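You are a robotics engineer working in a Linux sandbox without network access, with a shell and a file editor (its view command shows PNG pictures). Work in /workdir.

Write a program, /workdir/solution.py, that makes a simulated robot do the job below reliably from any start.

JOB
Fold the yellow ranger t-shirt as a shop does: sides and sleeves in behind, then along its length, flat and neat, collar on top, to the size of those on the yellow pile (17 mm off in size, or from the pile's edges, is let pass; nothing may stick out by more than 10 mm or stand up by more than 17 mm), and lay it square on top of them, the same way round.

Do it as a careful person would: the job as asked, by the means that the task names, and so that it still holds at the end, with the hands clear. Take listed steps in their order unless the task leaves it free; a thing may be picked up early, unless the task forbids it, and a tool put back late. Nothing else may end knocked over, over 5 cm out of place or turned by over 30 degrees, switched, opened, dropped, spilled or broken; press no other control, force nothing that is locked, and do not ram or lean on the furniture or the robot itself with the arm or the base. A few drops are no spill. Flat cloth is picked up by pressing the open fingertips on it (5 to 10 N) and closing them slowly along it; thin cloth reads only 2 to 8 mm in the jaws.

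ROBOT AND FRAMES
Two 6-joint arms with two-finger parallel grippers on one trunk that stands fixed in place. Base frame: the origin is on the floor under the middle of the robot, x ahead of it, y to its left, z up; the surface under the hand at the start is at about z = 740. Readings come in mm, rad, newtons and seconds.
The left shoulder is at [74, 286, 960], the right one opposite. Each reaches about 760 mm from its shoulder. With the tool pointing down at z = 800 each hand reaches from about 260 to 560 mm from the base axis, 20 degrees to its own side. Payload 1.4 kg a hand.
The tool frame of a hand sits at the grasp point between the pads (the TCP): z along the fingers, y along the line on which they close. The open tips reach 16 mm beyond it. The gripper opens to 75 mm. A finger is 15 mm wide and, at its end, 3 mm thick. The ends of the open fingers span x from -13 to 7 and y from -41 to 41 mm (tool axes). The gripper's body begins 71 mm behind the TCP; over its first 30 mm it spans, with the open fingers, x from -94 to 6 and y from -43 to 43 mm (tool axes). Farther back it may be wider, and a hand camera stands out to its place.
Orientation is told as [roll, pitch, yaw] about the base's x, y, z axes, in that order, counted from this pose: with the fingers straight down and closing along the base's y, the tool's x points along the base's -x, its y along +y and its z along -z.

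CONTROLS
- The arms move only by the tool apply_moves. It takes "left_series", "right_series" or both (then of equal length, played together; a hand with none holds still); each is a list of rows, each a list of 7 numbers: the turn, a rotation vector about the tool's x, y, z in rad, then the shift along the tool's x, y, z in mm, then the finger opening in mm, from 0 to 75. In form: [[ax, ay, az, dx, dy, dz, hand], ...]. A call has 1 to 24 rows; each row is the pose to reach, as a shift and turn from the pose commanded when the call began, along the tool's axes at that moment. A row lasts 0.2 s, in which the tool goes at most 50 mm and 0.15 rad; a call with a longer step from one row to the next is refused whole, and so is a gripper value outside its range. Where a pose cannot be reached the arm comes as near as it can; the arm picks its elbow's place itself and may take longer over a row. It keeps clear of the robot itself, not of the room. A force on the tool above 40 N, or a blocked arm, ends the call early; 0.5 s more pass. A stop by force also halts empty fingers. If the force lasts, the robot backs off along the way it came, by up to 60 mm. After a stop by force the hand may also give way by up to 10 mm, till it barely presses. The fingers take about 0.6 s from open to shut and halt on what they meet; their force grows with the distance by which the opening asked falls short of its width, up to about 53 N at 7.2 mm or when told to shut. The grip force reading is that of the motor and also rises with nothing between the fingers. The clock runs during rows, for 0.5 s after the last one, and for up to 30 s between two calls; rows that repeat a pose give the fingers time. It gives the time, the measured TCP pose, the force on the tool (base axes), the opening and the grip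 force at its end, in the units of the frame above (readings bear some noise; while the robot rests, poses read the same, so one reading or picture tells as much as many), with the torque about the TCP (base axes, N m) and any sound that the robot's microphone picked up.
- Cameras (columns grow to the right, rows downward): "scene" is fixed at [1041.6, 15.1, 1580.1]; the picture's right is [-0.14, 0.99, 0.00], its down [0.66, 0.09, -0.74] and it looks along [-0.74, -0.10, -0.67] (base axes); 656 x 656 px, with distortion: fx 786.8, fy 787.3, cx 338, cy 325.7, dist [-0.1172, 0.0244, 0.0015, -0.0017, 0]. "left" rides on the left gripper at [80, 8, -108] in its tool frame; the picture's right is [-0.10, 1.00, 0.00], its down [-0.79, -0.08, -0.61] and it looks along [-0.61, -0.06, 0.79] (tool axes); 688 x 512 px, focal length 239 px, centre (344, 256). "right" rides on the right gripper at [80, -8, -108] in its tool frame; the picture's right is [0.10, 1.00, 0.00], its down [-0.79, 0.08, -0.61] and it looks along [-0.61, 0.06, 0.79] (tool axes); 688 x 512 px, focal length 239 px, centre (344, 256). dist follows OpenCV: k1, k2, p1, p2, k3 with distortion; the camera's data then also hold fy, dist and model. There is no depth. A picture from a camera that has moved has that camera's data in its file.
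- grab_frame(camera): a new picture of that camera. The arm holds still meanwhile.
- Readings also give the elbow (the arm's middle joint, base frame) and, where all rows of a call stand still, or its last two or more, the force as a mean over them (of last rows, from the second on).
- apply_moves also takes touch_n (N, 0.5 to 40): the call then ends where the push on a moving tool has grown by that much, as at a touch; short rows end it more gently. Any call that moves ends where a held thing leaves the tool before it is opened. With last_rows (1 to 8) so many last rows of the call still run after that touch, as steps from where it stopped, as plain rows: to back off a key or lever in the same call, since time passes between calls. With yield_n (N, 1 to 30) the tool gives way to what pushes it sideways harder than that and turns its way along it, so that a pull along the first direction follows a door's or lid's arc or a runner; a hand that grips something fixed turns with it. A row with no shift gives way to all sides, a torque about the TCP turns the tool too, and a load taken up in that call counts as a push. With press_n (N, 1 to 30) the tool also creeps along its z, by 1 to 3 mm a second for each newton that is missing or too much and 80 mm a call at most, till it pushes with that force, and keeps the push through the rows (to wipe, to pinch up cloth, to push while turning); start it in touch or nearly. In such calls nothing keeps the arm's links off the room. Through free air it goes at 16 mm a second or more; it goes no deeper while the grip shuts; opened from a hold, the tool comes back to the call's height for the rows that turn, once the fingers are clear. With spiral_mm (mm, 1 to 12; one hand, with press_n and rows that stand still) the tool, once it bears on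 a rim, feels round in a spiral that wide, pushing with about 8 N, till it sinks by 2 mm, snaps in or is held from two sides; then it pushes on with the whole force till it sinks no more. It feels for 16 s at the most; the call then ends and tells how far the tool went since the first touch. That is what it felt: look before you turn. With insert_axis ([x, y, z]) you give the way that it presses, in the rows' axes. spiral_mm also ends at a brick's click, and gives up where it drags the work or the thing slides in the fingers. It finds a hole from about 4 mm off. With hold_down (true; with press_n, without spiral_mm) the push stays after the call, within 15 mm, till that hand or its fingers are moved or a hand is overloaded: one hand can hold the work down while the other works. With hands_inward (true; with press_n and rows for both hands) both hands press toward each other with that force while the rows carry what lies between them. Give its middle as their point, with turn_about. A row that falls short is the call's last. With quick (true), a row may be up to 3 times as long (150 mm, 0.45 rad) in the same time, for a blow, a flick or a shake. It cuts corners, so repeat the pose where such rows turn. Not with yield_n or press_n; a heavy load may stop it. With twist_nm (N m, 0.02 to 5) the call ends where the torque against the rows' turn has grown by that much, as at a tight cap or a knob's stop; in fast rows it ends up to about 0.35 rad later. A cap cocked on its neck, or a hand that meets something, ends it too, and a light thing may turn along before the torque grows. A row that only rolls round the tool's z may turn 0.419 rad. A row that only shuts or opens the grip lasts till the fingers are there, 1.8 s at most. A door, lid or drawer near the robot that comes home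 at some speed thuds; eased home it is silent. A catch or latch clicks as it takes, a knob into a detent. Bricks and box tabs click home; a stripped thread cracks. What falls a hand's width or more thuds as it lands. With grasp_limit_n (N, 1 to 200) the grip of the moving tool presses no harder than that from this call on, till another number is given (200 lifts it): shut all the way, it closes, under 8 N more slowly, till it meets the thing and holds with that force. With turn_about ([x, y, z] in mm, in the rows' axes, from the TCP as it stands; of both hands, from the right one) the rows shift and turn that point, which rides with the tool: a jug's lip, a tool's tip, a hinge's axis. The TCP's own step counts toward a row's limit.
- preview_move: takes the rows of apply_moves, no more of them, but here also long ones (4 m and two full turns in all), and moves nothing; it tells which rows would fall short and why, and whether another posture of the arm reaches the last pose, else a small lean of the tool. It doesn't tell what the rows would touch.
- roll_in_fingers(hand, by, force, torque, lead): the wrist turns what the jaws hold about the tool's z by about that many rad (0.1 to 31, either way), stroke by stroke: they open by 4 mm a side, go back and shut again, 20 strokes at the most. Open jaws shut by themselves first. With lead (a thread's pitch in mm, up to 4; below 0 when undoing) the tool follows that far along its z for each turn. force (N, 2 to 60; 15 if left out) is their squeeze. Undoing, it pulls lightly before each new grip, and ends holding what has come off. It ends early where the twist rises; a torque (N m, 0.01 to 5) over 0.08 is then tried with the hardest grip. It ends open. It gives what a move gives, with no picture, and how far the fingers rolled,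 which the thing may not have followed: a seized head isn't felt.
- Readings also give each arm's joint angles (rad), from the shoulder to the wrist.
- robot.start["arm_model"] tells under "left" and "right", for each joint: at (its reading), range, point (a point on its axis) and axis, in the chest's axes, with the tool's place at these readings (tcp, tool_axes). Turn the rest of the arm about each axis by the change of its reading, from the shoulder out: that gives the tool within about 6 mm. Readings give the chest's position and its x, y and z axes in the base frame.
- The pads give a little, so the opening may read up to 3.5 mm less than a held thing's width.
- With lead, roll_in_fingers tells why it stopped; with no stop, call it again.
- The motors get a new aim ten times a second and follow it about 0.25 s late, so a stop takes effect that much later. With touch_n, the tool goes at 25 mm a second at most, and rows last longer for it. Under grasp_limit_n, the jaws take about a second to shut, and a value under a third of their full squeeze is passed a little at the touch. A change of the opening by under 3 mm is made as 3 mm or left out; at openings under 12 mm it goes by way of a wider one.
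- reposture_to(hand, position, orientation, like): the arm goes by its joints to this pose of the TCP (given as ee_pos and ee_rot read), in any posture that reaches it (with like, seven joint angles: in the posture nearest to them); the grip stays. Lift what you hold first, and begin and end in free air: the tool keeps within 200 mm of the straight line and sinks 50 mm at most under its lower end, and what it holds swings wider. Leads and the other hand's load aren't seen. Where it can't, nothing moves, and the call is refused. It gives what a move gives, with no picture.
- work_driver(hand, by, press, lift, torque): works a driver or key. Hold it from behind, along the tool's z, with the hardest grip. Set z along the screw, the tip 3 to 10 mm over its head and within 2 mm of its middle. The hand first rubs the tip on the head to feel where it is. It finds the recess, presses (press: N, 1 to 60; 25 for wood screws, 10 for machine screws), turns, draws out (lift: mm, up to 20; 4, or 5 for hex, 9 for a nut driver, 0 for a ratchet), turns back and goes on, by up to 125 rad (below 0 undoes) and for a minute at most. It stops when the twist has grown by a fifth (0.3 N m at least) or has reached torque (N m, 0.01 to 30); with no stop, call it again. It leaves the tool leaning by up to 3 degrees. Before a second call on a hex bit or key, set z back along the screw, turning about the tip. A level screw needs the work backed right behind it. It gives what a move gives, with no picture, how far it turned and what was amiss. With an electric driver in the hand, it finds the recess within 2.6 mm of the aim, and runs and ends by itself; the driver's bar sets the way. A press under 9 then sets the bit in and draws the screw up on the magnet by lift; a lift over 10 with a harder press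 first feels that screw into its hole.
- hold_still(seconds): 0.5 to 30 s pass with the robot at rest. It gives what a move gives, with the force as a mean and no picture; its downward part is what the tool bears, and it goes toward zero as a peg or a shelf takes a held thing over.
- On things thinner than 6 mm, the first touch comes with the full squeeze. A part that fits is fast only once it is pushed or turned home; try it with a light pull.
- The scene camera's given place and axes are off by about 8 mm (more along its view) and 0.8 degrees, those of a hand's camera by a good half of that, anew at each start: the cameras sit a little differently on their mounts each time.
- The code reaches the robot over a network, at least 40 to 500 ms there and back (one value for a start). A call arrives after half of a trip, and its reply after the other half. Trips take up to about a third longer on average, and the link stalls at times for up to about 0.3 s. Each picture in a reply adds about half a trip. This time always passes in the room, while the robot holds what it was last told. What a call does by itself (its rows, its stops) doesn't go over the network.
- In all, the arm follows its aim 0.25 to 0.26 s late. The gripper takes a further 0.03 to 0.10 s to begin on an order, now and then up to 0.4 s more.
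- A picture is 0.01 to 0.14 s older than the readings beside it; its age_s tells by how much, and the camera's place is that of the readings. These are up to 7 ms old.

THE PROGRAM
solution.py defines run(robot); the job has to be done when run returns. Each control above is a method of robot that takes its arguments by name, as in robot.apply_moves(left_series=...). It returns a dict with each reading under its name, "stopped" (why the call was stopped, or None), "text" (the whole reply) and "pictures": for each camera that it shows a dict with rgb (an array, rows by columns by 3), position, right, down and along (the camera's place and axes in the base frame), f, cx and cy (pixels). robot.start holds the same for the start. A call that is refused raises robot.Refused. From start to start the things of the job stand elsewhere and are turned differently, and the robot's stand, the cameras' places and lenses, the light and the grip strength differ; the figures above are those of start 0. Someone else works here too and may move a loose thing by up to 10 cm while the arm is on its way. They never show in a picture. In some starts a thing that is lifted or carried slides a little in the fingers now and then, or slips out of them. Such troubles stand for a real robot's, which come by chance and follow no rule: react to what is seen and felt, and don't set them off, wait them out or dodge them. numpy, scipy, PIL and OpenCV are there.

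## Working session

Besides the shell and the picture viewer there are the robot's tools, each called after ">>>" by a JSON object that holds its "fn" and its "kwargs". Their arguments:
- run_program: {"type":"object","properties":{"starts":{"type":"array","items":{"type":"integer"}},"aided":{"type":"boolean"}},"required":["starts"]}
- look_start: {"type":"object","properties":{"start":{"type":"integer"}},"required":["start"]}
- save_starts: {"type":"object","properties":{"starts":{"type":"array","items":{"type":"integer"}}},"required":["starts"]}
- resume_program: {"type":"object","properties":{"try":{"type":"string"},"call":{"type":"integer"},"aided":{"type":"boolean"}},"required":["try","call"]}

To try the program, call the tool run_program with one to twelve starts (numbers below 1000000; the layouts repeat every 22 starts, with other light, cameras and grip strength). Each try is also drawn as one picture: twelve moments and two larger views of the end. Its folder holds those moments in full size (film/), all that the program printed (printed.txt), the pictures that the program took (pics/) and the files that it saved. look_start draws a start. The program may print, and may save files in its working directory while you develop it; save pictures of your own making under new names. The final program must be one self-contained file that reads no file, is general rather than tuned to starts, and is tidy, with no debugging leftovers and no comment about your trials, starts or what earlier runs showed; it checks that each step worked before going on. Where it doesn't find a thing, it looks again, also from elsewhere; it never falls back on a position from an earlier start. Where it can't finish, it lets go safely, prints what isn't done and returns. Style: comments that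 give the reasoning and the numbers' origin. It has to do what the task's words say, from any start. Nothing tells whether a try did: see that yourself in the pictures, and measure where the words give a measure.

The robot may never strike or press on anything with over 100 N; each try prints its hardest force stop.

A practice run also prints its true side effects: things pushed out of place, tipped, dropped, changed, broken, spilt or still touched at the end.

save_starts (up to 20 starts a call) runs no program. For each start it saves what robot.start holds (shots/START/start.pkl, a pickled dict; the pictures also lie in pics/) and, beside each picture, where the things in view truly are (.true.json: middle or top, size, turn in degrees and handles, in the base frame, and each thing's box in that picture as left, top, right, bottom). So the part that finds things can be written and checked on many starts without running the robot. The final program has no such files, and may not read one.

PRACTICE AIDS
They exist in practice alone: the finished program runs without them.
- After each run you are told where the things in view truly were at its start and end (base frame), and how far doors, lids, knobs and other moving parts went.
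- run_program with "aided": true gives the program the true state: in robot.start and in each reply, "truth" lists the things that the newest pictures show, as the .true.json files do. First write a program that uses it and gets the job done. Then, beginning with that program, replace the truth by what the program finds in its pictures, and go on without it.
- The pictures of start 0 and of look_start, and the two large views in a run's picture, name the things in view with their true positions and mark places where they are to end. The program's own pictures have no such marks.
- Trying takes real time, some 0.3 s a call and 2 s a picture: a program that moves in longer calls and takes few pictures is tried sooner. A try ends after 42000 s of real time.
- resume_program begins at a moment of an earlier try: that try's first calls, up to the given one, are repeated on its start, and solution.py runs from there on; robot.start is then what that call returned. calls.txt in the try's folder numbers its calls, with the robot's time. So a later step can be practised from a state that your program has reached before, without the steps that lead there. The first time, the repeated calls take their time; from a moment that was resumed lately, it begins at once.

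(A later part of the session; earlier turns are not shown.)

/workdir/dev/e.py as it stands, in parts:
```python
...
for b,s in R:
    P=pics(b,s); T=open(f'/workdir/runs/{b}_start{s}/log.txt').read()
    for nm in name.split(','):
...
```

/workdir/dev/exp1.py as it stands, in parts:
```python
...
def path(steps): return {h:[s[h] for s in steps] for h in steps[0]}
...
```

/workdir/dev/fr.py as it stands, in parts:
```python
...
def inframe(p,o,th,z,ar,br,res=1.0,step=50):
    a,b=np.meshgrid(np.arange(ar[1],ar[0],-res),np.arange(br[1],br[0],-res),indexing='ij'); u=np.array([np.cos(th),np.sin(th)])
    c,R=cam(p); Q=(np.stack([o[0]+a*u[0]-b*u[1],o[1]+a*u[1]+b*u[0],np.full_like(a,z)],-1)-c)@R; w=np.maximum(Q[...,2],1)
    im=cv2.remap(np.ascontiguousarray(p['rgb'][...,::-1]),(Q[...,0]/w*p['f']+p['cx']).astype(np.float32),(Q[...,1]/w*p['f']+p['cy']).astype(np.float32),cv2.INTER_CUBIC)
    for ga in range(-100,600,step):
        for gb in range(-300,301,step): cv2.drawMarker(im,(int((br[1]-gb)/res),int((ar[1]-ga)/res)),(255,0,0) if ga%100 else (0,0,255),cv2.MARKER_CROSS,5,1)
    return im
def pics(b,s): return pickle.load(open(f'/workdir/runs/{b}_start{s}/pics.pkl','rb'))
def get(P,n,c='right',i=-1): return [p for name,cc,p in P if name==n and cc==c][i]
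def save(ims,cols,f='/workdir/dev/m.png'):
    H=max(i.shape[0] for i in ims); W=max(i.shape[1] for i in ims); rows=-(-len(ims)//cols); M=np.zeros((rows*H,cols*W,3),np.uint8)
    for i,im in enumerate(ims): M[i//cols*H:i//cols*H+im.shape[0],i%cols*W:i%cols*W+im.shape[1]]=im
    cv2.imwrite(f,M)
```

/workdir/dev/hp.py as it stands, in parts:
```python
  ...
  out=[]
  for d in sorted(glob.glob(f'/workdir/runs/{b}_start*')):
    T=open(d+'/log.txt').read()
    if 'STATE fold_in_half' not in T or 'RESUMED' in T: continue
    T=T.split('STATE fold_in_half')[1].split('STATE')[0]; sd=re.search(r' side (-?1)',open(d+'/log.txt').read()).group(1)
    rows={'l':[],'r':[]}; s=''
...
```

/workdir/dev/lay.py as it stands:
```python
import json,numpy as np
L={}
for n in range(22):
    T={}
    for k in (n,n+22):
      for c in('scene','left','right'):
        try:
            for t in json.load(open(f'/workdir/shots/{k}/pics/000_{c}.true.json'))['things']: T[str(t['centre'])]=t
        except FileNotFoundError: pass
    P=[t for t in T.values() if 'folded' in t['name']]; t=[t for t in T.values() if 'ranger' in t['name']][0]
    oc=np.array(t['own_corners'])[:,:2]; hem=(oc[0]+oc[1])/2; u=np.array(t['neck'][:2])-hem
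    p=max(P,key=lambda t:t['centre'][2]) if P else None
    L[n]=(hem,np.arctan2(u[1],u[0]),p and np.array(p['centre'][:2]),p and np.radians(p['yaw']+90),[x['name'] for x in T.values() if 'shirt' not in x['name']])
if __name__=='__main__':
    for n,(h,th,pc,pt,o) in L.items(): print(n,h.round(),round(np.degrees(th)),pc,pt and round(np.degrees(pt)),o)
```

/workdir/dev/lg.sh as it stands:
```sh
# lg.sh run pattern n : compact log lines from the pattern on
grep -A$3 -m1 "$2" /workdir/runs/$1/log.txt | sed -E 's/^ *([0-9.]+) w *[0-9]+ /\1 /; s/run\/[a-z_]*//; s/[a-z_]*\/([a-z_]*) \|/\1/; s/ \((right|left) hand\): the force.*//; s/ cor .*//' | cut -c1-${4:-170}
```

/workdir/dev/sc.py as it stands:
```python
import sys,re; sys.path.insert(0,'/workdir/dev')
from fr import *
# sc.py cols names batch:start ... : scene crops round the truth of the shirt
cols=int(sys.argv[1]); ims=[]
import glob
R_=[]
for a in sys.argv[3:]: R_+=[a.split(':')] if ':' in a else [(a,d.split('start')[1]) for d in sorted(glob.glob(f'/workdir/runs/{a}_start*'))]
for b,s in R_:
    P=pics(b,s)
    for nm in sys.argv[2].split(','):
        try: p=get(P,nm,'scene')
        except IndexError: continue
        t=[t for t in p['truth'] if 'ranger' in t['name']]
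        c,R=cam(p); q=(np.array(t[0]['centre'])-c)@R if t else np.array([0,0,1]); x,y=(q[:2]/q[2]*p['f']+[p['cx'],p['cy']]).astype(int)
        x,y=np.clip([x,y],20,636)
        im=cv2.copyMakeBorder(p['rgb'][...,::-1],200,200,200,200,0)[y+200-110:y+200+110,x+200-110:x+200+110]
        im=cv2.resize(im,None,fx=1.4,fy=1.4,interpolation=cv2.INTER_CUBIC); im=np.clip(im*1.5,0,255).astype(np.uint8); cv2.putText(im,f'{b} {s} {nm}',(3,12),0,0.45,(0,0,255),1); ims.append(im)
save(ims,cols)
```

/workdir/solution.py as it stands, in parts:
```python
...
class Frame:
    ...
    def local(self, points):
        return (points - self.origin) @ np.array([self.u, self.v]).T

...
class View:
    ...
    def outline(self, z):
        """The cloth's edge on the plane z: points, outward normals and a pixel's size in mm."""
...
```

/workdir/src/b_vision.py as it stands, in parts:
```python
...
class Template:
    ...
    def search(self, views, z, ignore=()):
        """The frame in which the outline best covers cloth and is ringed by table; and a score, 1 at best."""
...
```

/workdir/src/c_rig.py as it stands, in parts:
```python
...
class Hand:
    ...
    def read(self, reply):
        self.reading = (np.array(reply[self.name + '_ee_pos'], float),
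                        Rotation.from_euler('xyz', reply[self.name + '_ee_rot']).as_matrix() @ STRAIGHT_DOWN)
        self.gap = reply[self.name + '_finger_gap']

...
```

View /workdir/dev/m.png

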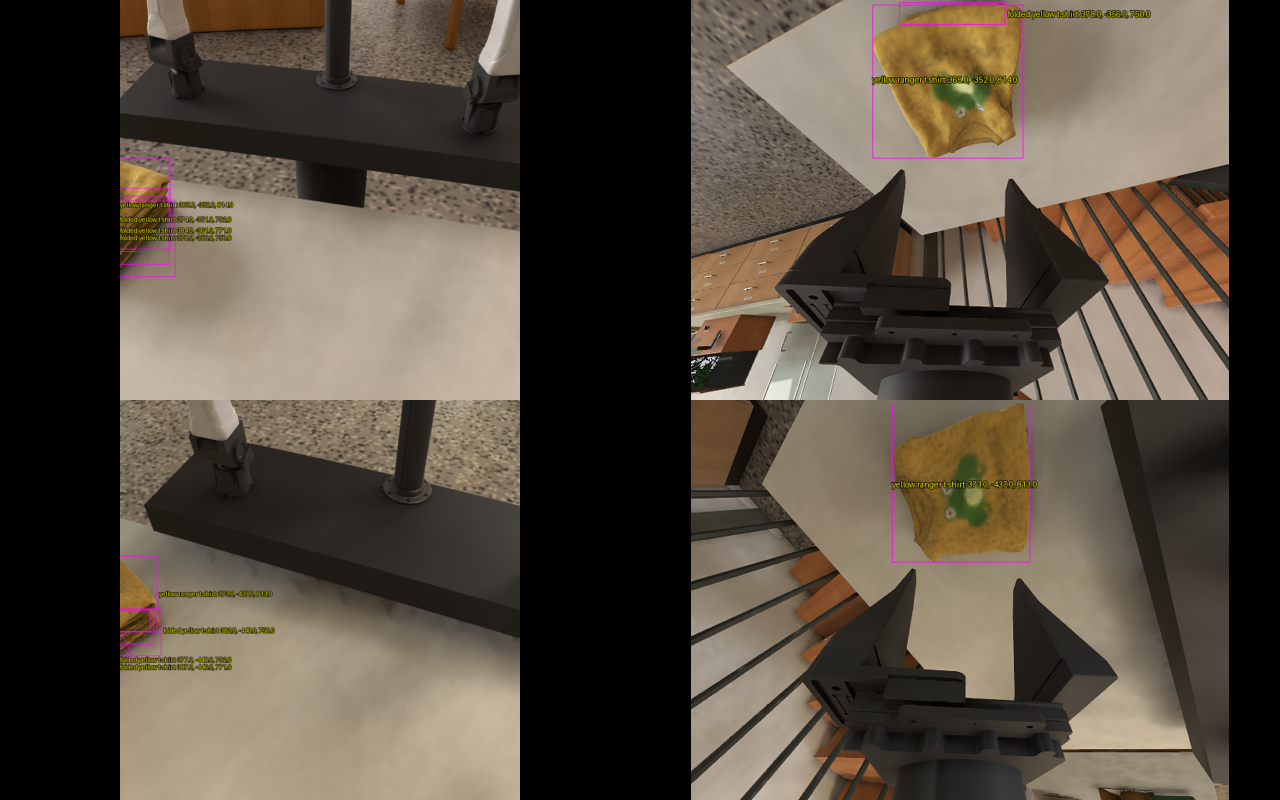

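```bash
cd /workdir && cat dev/hm.py dev/two.py; python3 dev/sc.py 6 hang,down 043 
```

```text
import sys; sys.path.insert(0,'/workdir/dev')
from fr import *
from lay import L
from scipy import ndimage
def ortho(p,o,th,z,ar,br,res):
    a,b=np.meshgrid(np.arange(ar[1],ar[0],-res),np.arange(br[1],br[0],-res),indexing='ij'); u=np.array([np.cos(th),np.sin(th)])
    c,R=cam(p); Q=(np.stack([o[0]+a*u[0]-b*u[1],o[1]+a*u[1]+b*u[0],np.full_like(a,z)],-1)-c)@R; w=np.maximum(Q[...,2],1)
    return cv2.remap(np.ascontiguousarray(p['rgb'][...,::-1]),(Q[...,0]/w*p['f']+p['cx']).astype(np.float32),(Q[...,1]/w*p['f']+p['cy']).astype(np.float32),cv2.INTER_CUBIC)
def hp(im):
    g=np.log(im[...,1].astype(np.float32)+im[...,2]+8); return cv2.GaussianBlur(g,(0,0),0.8)-cv2.GaussianBlur(g,(0,0),5)
def height(p,q,o,th,z0,z1,ar=(-140,140),br=(-130,130),res=1.0,sig=5):
    zs=np.arange(z0,z1,1.5); G=lambda x:cv2.GaussianBlur(x,(0,0),sig)
    d=(cam(q)[0]-cam(p)[0])[:2]; n=np.array([-d[1],d[0]])/np.linalg.norm(d); best=None
    A=[hp(ortho(p,o,th,z,ar,br,res)) for z in zs]; mid=ortho(p,o,th,zs.mean(),ar,br,res); m=mid[...,0]<0.62*mid[...,1]
    for off in np.arange(-6,6.1,1.0):
        S=[]
        for z,a in zip(zs,A):
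            b=hp(ortho(q,np.array(o)+off*n,th,z,ar,br,res)); S.append(G(a*b)/np.sqrt(G(a*a)*G(b*b)+1e-10))
        S=np.array(S); sc=S.max(0)[m].mean()
        if best is None or sc>best[0]: best=(sc,S,off)
    S=ndimage.gaussian_filter(best[1],(0.7,2,2)); H=zs[S.argmax(0)]; return np.where(m&(S.max(0)>0.35),H,np.nan),mid,best[0],best[2]
def show(H,mid,base,label):
    c=cv2.applyColorMap(np.clip(np.nan_to_num((H-base)/45*255),0,255).astype(np.uint8),cv2.COLORMAP_JET); c[np.isnan(H)]=0
    for i in range(30,H.shape[0]-10,30):
        for j in range(35,H.shape[1]-10,32):
            w=H[i-4:i+5,j-4:j+5]
            if np.isfinite(w).mean()>.5: cv2.putText(c,'%d'%(np.nanmedian(w)-base),(j-8,i+4),0,0.38,(0,0,0),1)
    mid=mid.copy(); cv2.putText(mid,label,(3,12),0,0.45,(0,0,255),1); return np.hstack([mid,c])
if __name__=='__main__':
    ims=[]
    for a in sys.argv[1:]:
        b,s=a.split(':'); P=pics(b,s); l=L[int(s)%22]; o,th=(l[2],l[3]) if l[2] is not None else ((512,-476),0)
        H,mid,sc,off=height(get(P,'end'),get(P,'end2'),o,th,795,860); print(a,round(sc,2),off,np.nanpercentile(H-802,[10,50,90,99]),np.linalg.norm(cam(get(P,'end'))[0]-cam(get(P,'end2'))[0]).round())
        ims.append(show(H,mid,802,a))
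    save(ims,2)
import sys,glob,re; sys.path.insert(0,'/workdir/dev')
from fr import *
ims=[]
for d in sorted(glob.glob(f'/workdir/runs/{sys.argv[1]}_start*')):
    s=d.split('start')[1]; P=pics(sys.argv[1],s); L=re.findall(r'packet \((-?\d+),(-?\d+) (\S+)\)',open(d+'/log.txt').read())
    if not L: continue
    x,y,t=map(float,L[0]); th=np.radians(t); o=np.array([x,y])+110*np.array([np.cos(th),np.sin(th)])
    for nm in 'H','one':
        im=inframe(get(P,nm),o,th,755,(-145,145),(-125,125),1.25,1000); cv2.rectangle(im,(24,24),(176,208),(255,0,0),1); cv2.putText(im,f'{s} {nm}',(3,12),0,0.45,(0,0,255),1); ims.append(im)
save(ims,6)
```

View /workdir/dev/m.png

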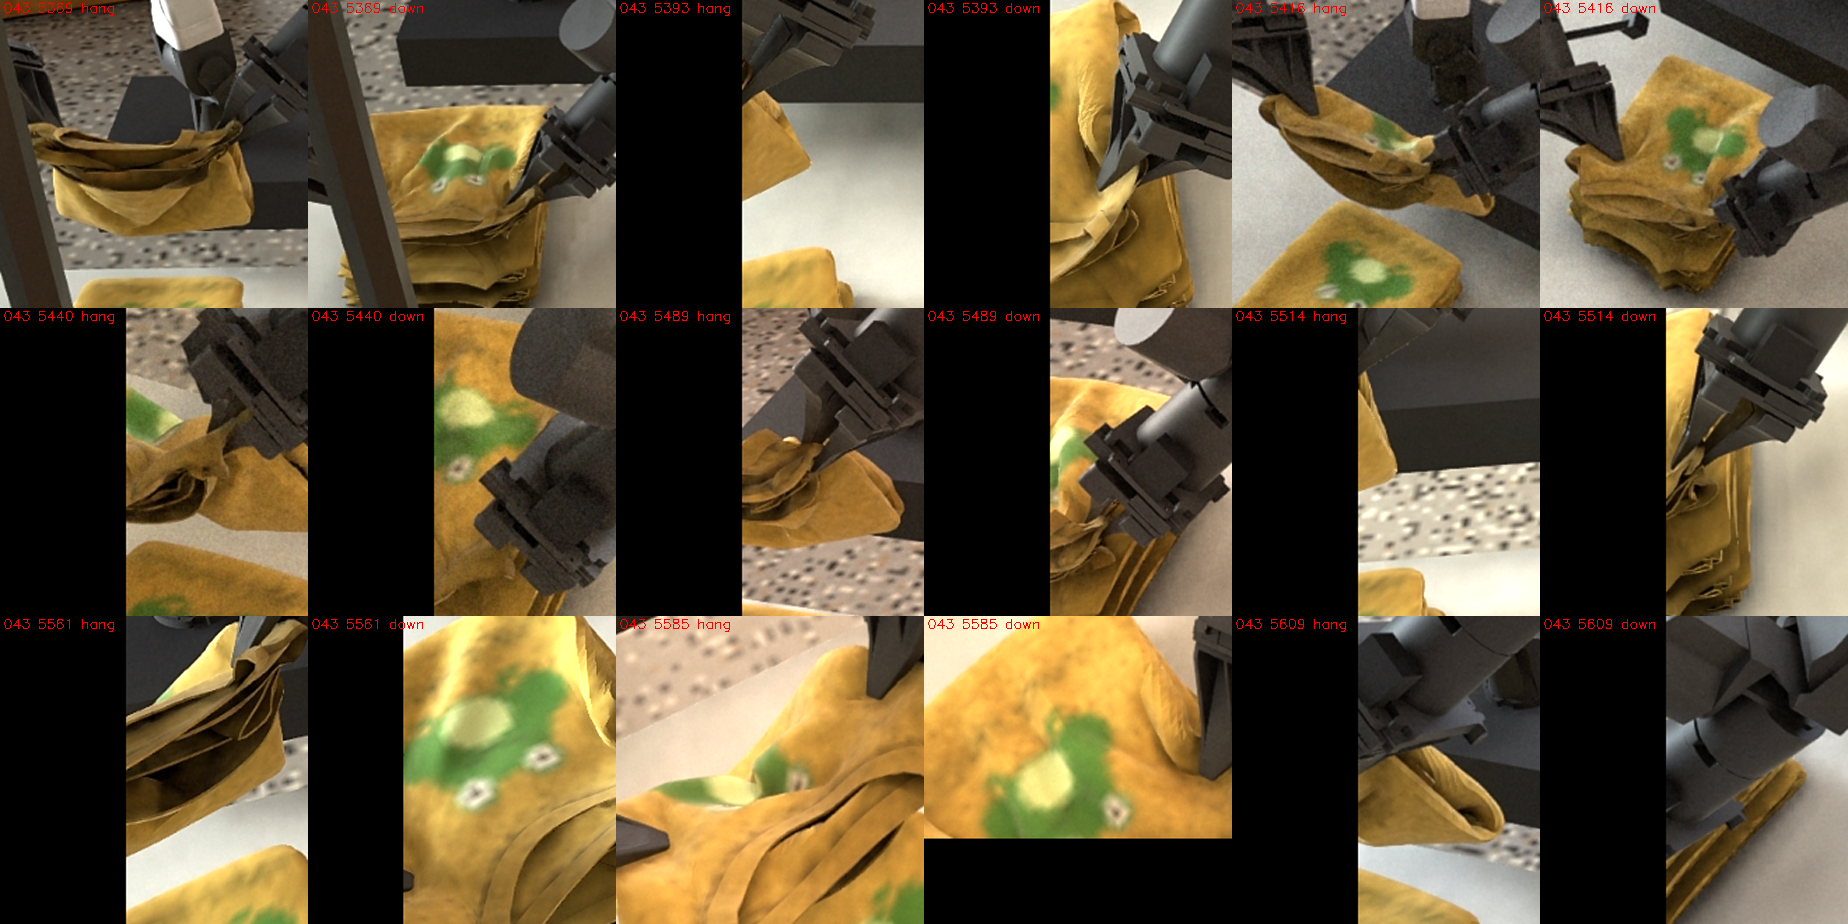

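```bash
cd /workdir && cat > dev/te.py <<'E'
import sys,glob,re; sys.path.insert(0,'/workdir/dev')
from fr import *
def quad(c,th):
    c=np.array(c)[:,:2]; u=np.array([np.cos(th),np.sin(th)]); v=np.array([-u[1],u[0]]); q=np.c_[c@u,c@v]; m=q.mean(0)
    return [q[np.argmax((q-m)@s)] for s in((-1,1),(-1,-1),(1,1),(1,-1))],u,v
def ang(c,th):
    (rl,rr,fl,fr),u,v=quad(c,th); f=lambda d:np.degrees(np.arctan2(d[1],d[0]))
    return np.round([f(fl-rl),f(fr-rr),f(rl-rr)-90,f(fl-fr)-90]).astype(int)
for b in sys.argv[1:]:
  for d in sorted(glob.glob(f'/workdir/runs/{b}_start*')):
    s=d.split('start')[1]; T=open(d+'/log.txt').read()
    if 'TRUE pat' not in T: continue
    P=pics(b,s); one=get(P,'pat'); pk,pl=one['packet'],one['pile']
    tr=lambda p:[t for t in p['truth'] if 'ranger' in t['name']][0]
    top=[t for t in one['truth'] if 'folded' in t['name'] and t['centre'][2]>785]
    if not top: continue
    top=top[0]; th=np.radians(top['yaw']+90); u=np.array([np.cos(th),np.sin(th)]); R=np.array([u,[-u[1],u[0]]])
    q,_,_=quad(np.array(tr(one)['corners'])[:,:2]-top['centre'][:2],th)
    qh,_,_=quad(np.array(tr(get(P,'H'))['corners'])[:,:2]-pk['origin'],pk['angle'])
    print(s,'s'+re.search(r' side (-?1)',T)[1],'H ang',ang(tr(get(P,'H'))['corners'],pk['angle']),'Hc',np.round(np.mean(qh,0)-[pk['length']/2,0]).astype(int),'pile vis-true',(R@(pl['middle']-top['centre'][:2])).round().astype(int),round(np.degrees(pl['angle']-th),1),'end ang',ang(tr(one)['corners'],th),'c',str(np.round(q).astype(int).tolist()).replace(' ',''))
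E
python3 dev/te.py 043 037
```

```text
5369 s1 H ang [1 5 3 1] Hc [-6 -2] pile vis-true [-6 -6] -0.9 end ang [7 8 4 4] c [[-116,85],[-102,-103],[84,109],[97,-76]]
5393 s-1 H ang [ 1  7  2 10] Hc [-3  2] pile vis-true [ -6 -10] -0.9 end ang [ 7  6  5 11] c [[-112,84],[-94,-101],[76,109],[111,-78]]
5416 s1 H ang [ 4  5 -1  6] Hc [-13   3] pile vis-true [-3 -1] -0.5 end ang [-1  5  3  1] c [[-111,93],[-102,-97],[95,91],[99,-78]]
5440 s-1 H ang [ 4  6 -1  8] Hc [-5  3] pile vis-true [-6 -5] 0.1 end ang [6 4 3 7] c [[-110,101],[-100,-97],[80,121],[104,-82]]
5489 s1 H ang [ 4  5 -3  6] Hc [-10   6] pile vis-true [-7 -6] -0.8 end ang [5 8 2 3] c [[-108,85],[-100,-110],[87,103],[98,-82]]
5514 s1 H ang [2 5 3 9] Hc [-1  2] pile vis-true [-8 -8] -0.8 end ang [ 9 11  8  9] c [[-115,77],[-88,-117],[73,106],[103,-81]]
5561 s1 H ang [0 1 3 2] Hc [-6 -3] pile vis-true [-4 -6] 0.0 end ang [6 5 7 5] c [[-123,82],[-101,-103],[84,103],[101,-85]]
5585 s-1 H ang [-3  2  5  5] Hc [ 3 -5] pile vis-true [-9 -6] 0.6 end ang [1 2 5 3] c [[-113,86],[-96,-102],[93,91],[105,-95]]
5609 s-1 H ang [ 1 -1  4 -1] Hc [-5 -3] pile vis-true [-3 -8] -2.9 end ang [1 4 2 4] c [[-99,95],[-92,-99],[94,99],[108,-85]]
4510 s1 H ang [ 0  3  1 -2] Hc [-6 -5] pile vis-true [-1 -6] 0.1 end ang [-1  2 -1  4] c [[-104,87],[-108,-95],[94,86],[106,-90]]
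4533 s1 H ang [0 2 2 2] Hc [-2 -4] pile vis-true [-4 -2] 0.9 end ang [ 4  2 17  5] c [[-117,97],[-61,-81],[86,112],[102,-75]]
4556 s1 H ang [1 5 3 0] Hc [-3 -4] pile vis-true [-10  -5] 0.5 end ang [ 2 14  1 11] c [[-96,96],[-94,-120],[79,102],[113,-69]]
4580 s1 H ang [-3 -1  3  0] Hc [-8 -9] pile vis-true [-3 -1] 0.4 end ang [-4  4 -5  4] c [[-80,102],[-98,-106],[95,90],[106,-92]]
4603 s-1 H ang [2 6 4 8] Hc [1 0] pile vis-true [-7 -6] 1.0 end ang [  3 -11  15   0] c [[-99,104],[-51,-75],[85,115],[85,-102]]
4627 s1 H ang [-2  8  4  2] Hc [1 1] pile vis-true [-9 -7] 0.2 end ang [-23  -5 -28   1] c [[-80,188],[-129,95],[104,110],[105,76]]
4651 s-1 H ang [0 7 2 6] Hc [-3 -3] pile vis-true [-8 -2] -1.5 end ang [2 5 4 5] c [[-114,86],[-101,-104],[88,94],[104,-84]]
4677 s1 H ang [ 6  4  2 10] Hc [-10   2] pile vis-true [-7 -6] -3.2 end ang [ 5  5  2 10] c [[-109,79],[-103,-99],[76,94],[107,-81]]
4701 s1 H ang [-1  3 -1 -1] Hc [-15   7] pile vis-true [-10  -3] -0.4 end ang [ 9 13 12 11] c [[-131,74],[-93,-100],[66,106],[98,-56]]
4727 s-1 H ang [0 1 0 3] Hc [-8 -6] pile vis-true [-7 -4] -0.5 end ang [-30 -35 -15  -8] c [[-145,195],[-172,100],[121,41],[102,-94]]
4750 s1 H ang [0 5 1 2] Hc [-4  5] pile vis-true [-11  -8] -0.1 end ang [-9  5 -3  6] c [[-93,118],[-103,-114],[100,88],[120,-96]]
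4773 s-1 H ang [0 5 3 4] Hc [-1  0] pile vis-true [ 0 -1] 1.2 end ang [-1 -6 19  1] c [[-92,111],[-25,-79],[97,109],[100,-92]]
```

```bash
cd /workdir && for s in 5393 5609 5416; do bash dev/lg.sh 043_start$s "TRUE hang" 9 150 | grep -v TRUE; echo; done; grep "TRUE H \|TRUE chk\|TRUE hang\|TRUE down\|TRUE one\|packet (" runs/043_start5514/log.txt | sed -E 's/^ *([0-9.]+) w *[0-9]+ //; s/ sides.* cor / /' | cut -c1-220; python3 - <<'E'
import re,glob,numpy as np,sys
sys.path.insert(0,'/workdir/dev')
from fr import *
R=[]
for d in glob.glob('/workdir/runs/04[1-3]_start*')+glob.glob('/workdir/runs/037_start*'):
    b,s=re.search(r'(\d+)_start(\d+)',d).groups(); T=open(d+'/log.txt').read(); T=T.split('STATE square_up')[0]
    L=re.findall(r'pile search .*\[ *(\S+) +(\S+?) *\]\n.*pile \((\S+),(\S+) (\S+)\) .*\n.*PILE pushed \((\S+),(\S+) (\S+)\) \(.*\) \((\S+), (\S+), (\S+)\)',T)
    for l in L:
        l=np.array(l,float); th=np.radians(l[7]); Rm=lambda t:np.array([[np.cos(t),np.sin(t)],[-np.sin(t),np.cos(t)]]); top=l[5:7]+l[8:10]@Rm(th); R.append([*Rm(th+np.radians(l[10]))@(l[:2]-top),l[4]-l[7]-l[10],l[4]-l[7]])
R=np.array(R); print(len(R),R.mean(0).round(1),R.std(0).round(1))
E
```

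```text
176.3 held 7.1 6.1
179.2  | r 472,-314,833 e -7,-2,-1 F -6,3,1 g 6.1 | l 436,-198,834 e -5,3,0 F -5,5,1 g 7.1  
180.5  | r 491,-309,814 e -7,-4,2 F -7,2,2 g 6.2 | l 453,-202,824 e -4,-4,12 F -4,4,2 g 7.1  
180.5 AT [-3. -6.] [-2. -1.] 22 12
182.0 let_go_sides r 490,-300,817 e -2,-4,-5 F 4,-3,0 g 38.2 | l 456,-210,828 e -2,-1,6 F -4,5,1 g 38.5  
183.7 let_go_sides r 511,-355,882 e -1,3,-1 F -5,4,0 g 38.2 | l 435,-146,870 e -2,1,-12 F -1,0,-4 g 38.5  
183.7 STATE square_up
185.4 jump l 300,432,1005 e 0,2,-5 F 3,0,-1 g 38.5  

161.8 held 7.2 6.8
164.5  | r 390,-398,832 e -5,1,-1 F -3,3,0 g 6.8 | l 409,-277,838 e -3,0,4 F -8,9,2 g 7.2  
165.7  | r 407,-400,815 e -5,1,2 F -3,3,3 g 6.8 | l 423,-285,829 e -4,-6,19 F -8,12,5 g 7.2  
165.7 AT [-2. -6.] [-1.  0.] 27 13
167.0 let_go_sides r 408,-391,819 e -1,-1,-4 F 2,-4,0 g 38.2 | l 424,-291,832 e 2,-2,12 F -4,7,2 g 37.8  
168.6 let_go_sides r 399,-450,874 e -2,5,-8 F 0,1,-3 g 38.2 | l 431,-224,867 e -1,0,-13 F 1,-2,-2 g 38.2  
168.6 STATE square_up
170.2 jump l 302,431,1008 e 2,1,-2 F 4,1,2 g 38.2  

172.3 held 7.1 6.9
175.1  | r 352,-329,833 e -5,1,-1 F -4,2,2 g 6.9 | l 354,-198,832 e -5,4,-2 F -5,5,2 g 7.1  
176.2  | r 370,-328,816 e -5,2,4 F -5,4,4 g 6.9 | l 370,-206,819 e -6,-1,7 F -4,3,4 g 7.1  
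176.2 AT [-2. -4.] [-2.  1.] 17 14
177.6 let_go_sides r 371,-319,822 e -1,1,0 F 2,-5,-2 g 38.0 | l 374,-213,828 e 1,2,5 F -2,4,1 g 38.2  
179.3 let_go_sides r 371,-380,879 e 0,4,-4 F 2,-2,-3 g 38.2 | l 370,-148,870 e -3,2,-13 F -2,0,-3 g 38.2  
179.3 STATE square_up
180.9 jump l 300,430,1004 e 0,0,-6 F -1,-1,-3 g 38.2  

packet (345,50 6.5) 201 x 203
TRUE H top 784.0 c [438,61,754] own [[526,110,748],[525,25,753],[475,93,745],[435,74,745]] neck [531,51,747] hd 11.0 [[365,-49],[562,-9],[514,168],[334,142]] pile ('[400,-286,792]', 6.0)
TRUE chkr top 820.0 c [435,62,762] own [[524,110,748],[516,27,779],[477,90,746],[436,73,745]] neck [525,52,760] hd 12.1 [[370,-53],[548,-1],[513,168],[333,138]] pile ('[400,-286,792]', 6.0)
TRUE chkl top 830.0 c [438,60,762] own [[523,120,799],[525,30,754],[477,94,761],[439,75,748]] neck [542,78,774] hd 14.3 [[377,-54],[555,-1],[500,146],[332,126]] pile ('[400,-286,792]', 6.0)
TRUE hang top 1018.0 c [315,-297,938] own [[380,-229,987],[377,-331,979],[340,-267,944],[316,-277,923]] neck [400,-277,976] hd 17.8 [[297,-413],[406,-363],[354,-202],[239,-228]] pile ('[400,-286,792]', 6.0)
TRUE down top 852.0 c [386,-291,816] own [[478,-229,829],[473,-318,815],[418,-259,814],[381,-279,810]] neck [492,-270,806] hd 15.6 [[329,-410],[506,-352],[454,-198],[278,-230]] pile ('[400,-286,792]', 6.0)
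TRUE one top 842.0 c [387,-286,816] own [[474,-218,813],[475,-316,812],[418,-254,814],[383,-275,810]] neck [491,-258,804] hd 16.4 [[329,-410],[512,-351],[459,-168],[279,-222]] pile ('[400,-283,792]', 7.0)
30 [-27.5   0.9   0.7   1.2] [2.3 2.3 0.5 1. ]
```

```bash
cd /workdir && grep -h "after S" runs/03[2-9]*/log.txt runs/04*/log.txt | sed -E 's/.*seen 0\.(..).* first \[ *(\S+)\. +(\S+)\. *\] tip \[(\S+)\. (\S+)\.\]/\1:\2,\3/' | sort | tr '\n' ' '; echo; for f in $(grep -l "after S.*seen 0.[34][0-9]" runs/03[2-9]*/log.txt runs/04*/log.txt); do grep -H "after S.*seen 0.\(3\|4[0-5]\)" $f | cut -c6-18; done | tr '\n' ' '; echo; grep -h "TRUE S" runs/03[2-9]*/log.txt runs/04*/log.txt | awk '{for(i=1;i<=NF;i++) if($i=="top") print $(i+1)}' | sort | uniq -c | tr '\n' ' '
```

```text
 65.6 w1063 after S (464,-212 79.8) seen 0.4799771167048055 first [nan 93.] tip [339. 254.] 33:104,82 33:76,93 33:99,95 34:85,85 36:85,87 36:89,88 38:102,83 42:103,87 42:92,76 43:71,77 43:73,87 44:100,81 45:98,82 45:98,87 46:98,82 47:89,91 47:95,80 48:87,85 48:92,87 48:92,88 49:100,85 49:100,88 49:87,92 49:89,85 49:93,82 49:93,83 49:94,84 49:98,82 49:99,86 50:89,85 50:90,88 50:91,88 50:98,80 51:92,89 51:94,83 51:94,89 51:95,90 51:99,88 52:100,86 52:88,84 52:97,83 52:99,84 52:99,90 53:95,90 53:99,83 54:95,82 54:97,84 
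037_start4510 037_start4580 037_start4651 037_start4701 037_start4727 037_start4773 041_start4883 041_start4896 041_start5032 042_start5273 042_start5321 043_start5346 043_start5537 043_start5609 
      7 760.0       1 761.0       6 762.0       5 763.0       5 764.0       5 765.0       1 766.0       6 767.0       2 768.0       2 769.0       1 770.0       4 771.0       1 773.0       1 774.0       1 779.0 
```

```bash
cd /workdir && cat > dev/sv.py <<'E'
import sys,glob,re; sys.path.insert(0,'/workdir/dev')
from fr import *
# sv.py names batch:start...: S, B views in the fitted shirt frame
H=np.array([(0, 0), (0, 166.4), (264, 167), (248, 204), (342, 264), (399, 166),(438, 66), (450, 55), (441, 39), (436, 14), (435, 0)],float)
ims=[]; R=[]; res=2.0
for a in sys.argv[3:]: R+=[a.split(':')] if ':' in a else [(a,d.split('start')[1]) for d in sorted(glob.glob(f'/workdir/runs/{a}_start*'))]
for b,s in R:
    P=pics(b,s); T=open(f'/workdir/runs/{b}_start{s}/log.txt').read(); sd=int(re.search(r' side (-?1)',T)[1])
    for nm in sys.argv[2].split(','):
        try: p=get(P,nm)
        except IndexError: continue
        if nm=='S':
            m=re.findall(r'after S \((\S+),(\S+) (\S+)\) seen (.{4})',T)[-1]; x,y,t=map(float,m[:3]); br=(-130,280) if sd>0 else (-280,130); lab=m[3]
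        else: x,y,t=map(float,re.findall(r'strip \((\S+),(\S+) (\S+)\)',T)[nm=='R']); br=(-130,130); lab=''
        im=inframe(p,(x,y),np.radians(t),746,(-40,470),br,res,1000)
        if nm=='S': cv2.polylines(im,[np.c_[(br[1]-sd*H[:,1])/res,(470-H[:,0])/res].astype(np.int32)],False,(255,0,0),1)
        if sd<0: im=im[:,::-1].copy()
        cv2.putText(im,f'{s} {lab} {sd}' if nm=='S' else nm,(3,12),0,0.45,(0,0,255),1); ims.append(im)
n=len(sys.argv[2].split(','))
out=[]; 
if n>1:
    i=0
    while i<len(ims):
        j=i+1
        while j<len(ims) and ims[j].shape[1]<200 and j-i<n: j+=1
        out.append(np.hstack(ims[i:j])); i=j
else: out=ims
save(out,int(sys.argv[1]))
E
python3 dev/sv.py 5 S,B 037:4510 037:4580 037:4651 037:4701 037:4727 037:4773 041:4883 041:4896 041:5032 042:5273 042:5321 043:5346 043:5537 043:5609 043:5369
```

```text
(no output)
```

View /workdir/dev/m.png

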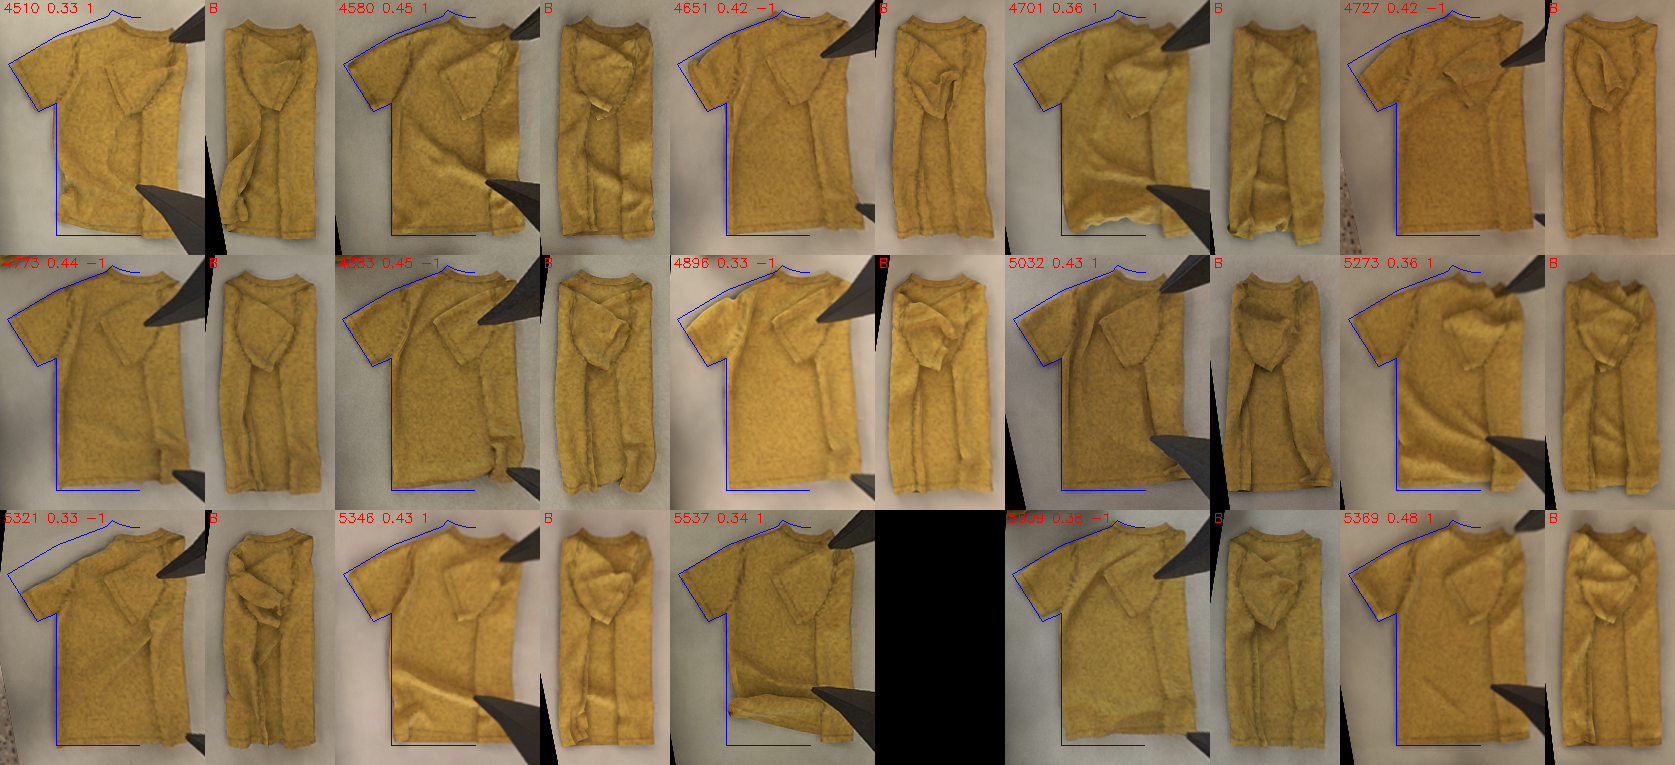

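```bash
cd /workdir && cat > dev/off.py <<'E'
import sys,os,glob,re; sys.path.insert(0,'/workdir/dev')
from fr import *
os.makedirs('/tmp/dry_start0',exist_ok=True); os.chdir('/tmp/dry_start0'); M={}; exec(open('/workdir/solution.py').read(),M)
def view(p,name='right'):
    h=M['Hand'].__new__(M['Hand']); h.name=name; h.side=M['SIDE'][name]; h.error=p['error']; h.mount=p['mount']
    return M['View'](h,dict(p['raw'],rgb=p['rgb']))
E
python3 - <<'E'
import sys; sys.path.insert(0,'/workdir/dev')
from off import *
out=[]
for d in glob.glob('/workdir/runs/04[1-3]_start*')+glob.glob('/workdir/runs/037_start*'):
    b,s=re.search(r'(\d+)_start(\d+)',d).groups(); T=open(d+'/log.txt').read(); sd=int(re.search(r' side (-?1)',T)[1])
    x,y,t=map(float,re.findall(r'after S \((\S+),(\S+) (\S+)\)',T)[-1]); F=M['Frame']((x,y),np.radians(t))
    q=F.local(view(get(pics(b,s),'S')).outline(745)[0])*[1,sd]; tp=M['SPREAD'].points; tp=tp[tp[:,1]>30]
    dist=M['cKDTree'](q).query(tp)[0]; out.append((round(dist.max()),round(np.percentile(dist,85)),s,'hem' if tp[dist.argmax()][0]<200 else 'top'))
print(sorted(out)[::-1][:22])
E
```

```text
[(56, 37, '5537', 'hem'), (52, 48, '5321', 'top'), (34, 9, '4727', 'top'), (33, 13, '4701', 'hem'), (27, 13, '4510', 'hem'), (26, 11, '4896', 'top'), (25, 12, '5609', 'hem'), (21, 8, '4651', 'top'), (18, 10, '5273', 'top'), (17, 7, '4580', 'top'), (17, 5, '4883', 'hem'), (16, 8, '5346', 'top'), (16, 7, '4773', 'hem'), (15, 5, '5032', 'top'), (14, 3, '4603', 'top'), (13, 7, '5128', 'hem'), (13, 5, '5489', 'top'), (13, 5, '5082', 'top'), (12, 6, '5465', 'top'), (12, 5, '5416', 'top'), (12, 4, '5200', 'top'), (12, 3, '5369', 'top')]
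```

```bash
cd /workdir && grep -H "stopped\|REFUSED\|POSTURE\|UNREACH" runs/037*/log.txt runs/04[1-3]*/log.txt | grep -v "left the tool" | sed -E 's/runs\/(...)_start(....)\/log.txt: *[0-9.]+ w *[0-9]+/\1 \2/; s/\| [lr] .* (stopped)/\1/' | cut -c1-150; grep -H "left the tool" runs/037*/log.txt runs/04[1-3]*/log.txt | sed -E 's/runs\/(...)_start(....)\/log.txt: *[0-9.]+ w *[0-9]+//; s/\|.*//' | sort | uniq -c; grep -h "PATH" runs/043*/log.txt | cut -c13- | awk '{print $3,$4,$5,$6,$7,$8,$9}' | head -20 | tr '\n' ';'
```

```text
037 4701 UNREACHABLE right [ 2.5505e+02 -4.5817e+02  9.2646e+02  1.7000e+00  6.6000e-01 -8.0000e-01] -0.1663824803691809
041 4843 scoop/skim stopped in row 2 (right hand): the force on the tool changed by as muc 
041 5007 scoop/skim stopped in row 2 (left hand): the force on the tool changed by as much 
041 5066 scoop/skim stopped in row 2 (right hand): the force on the tool changed by as muc 
042 5344 fold_in_half/release stopped in row 1 (right hand): the force on the tool passed its limit  
043 5416 fold_in_half/pinch stopped in row 6 (left hand): the force on the tool passed its limit a 
043 5465 fold_in_half/pinch stopped in row 8 (left hand): the force on the tool passed its limit a 
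043 5585 fold_in_half/pinch stopped in row 7 (left hand): the force on the tool passed its limit a 
l -0.04 3 [276. 123. 746.] [-91.;l -0.09 s [625. 98. 780.] [-4.;
```

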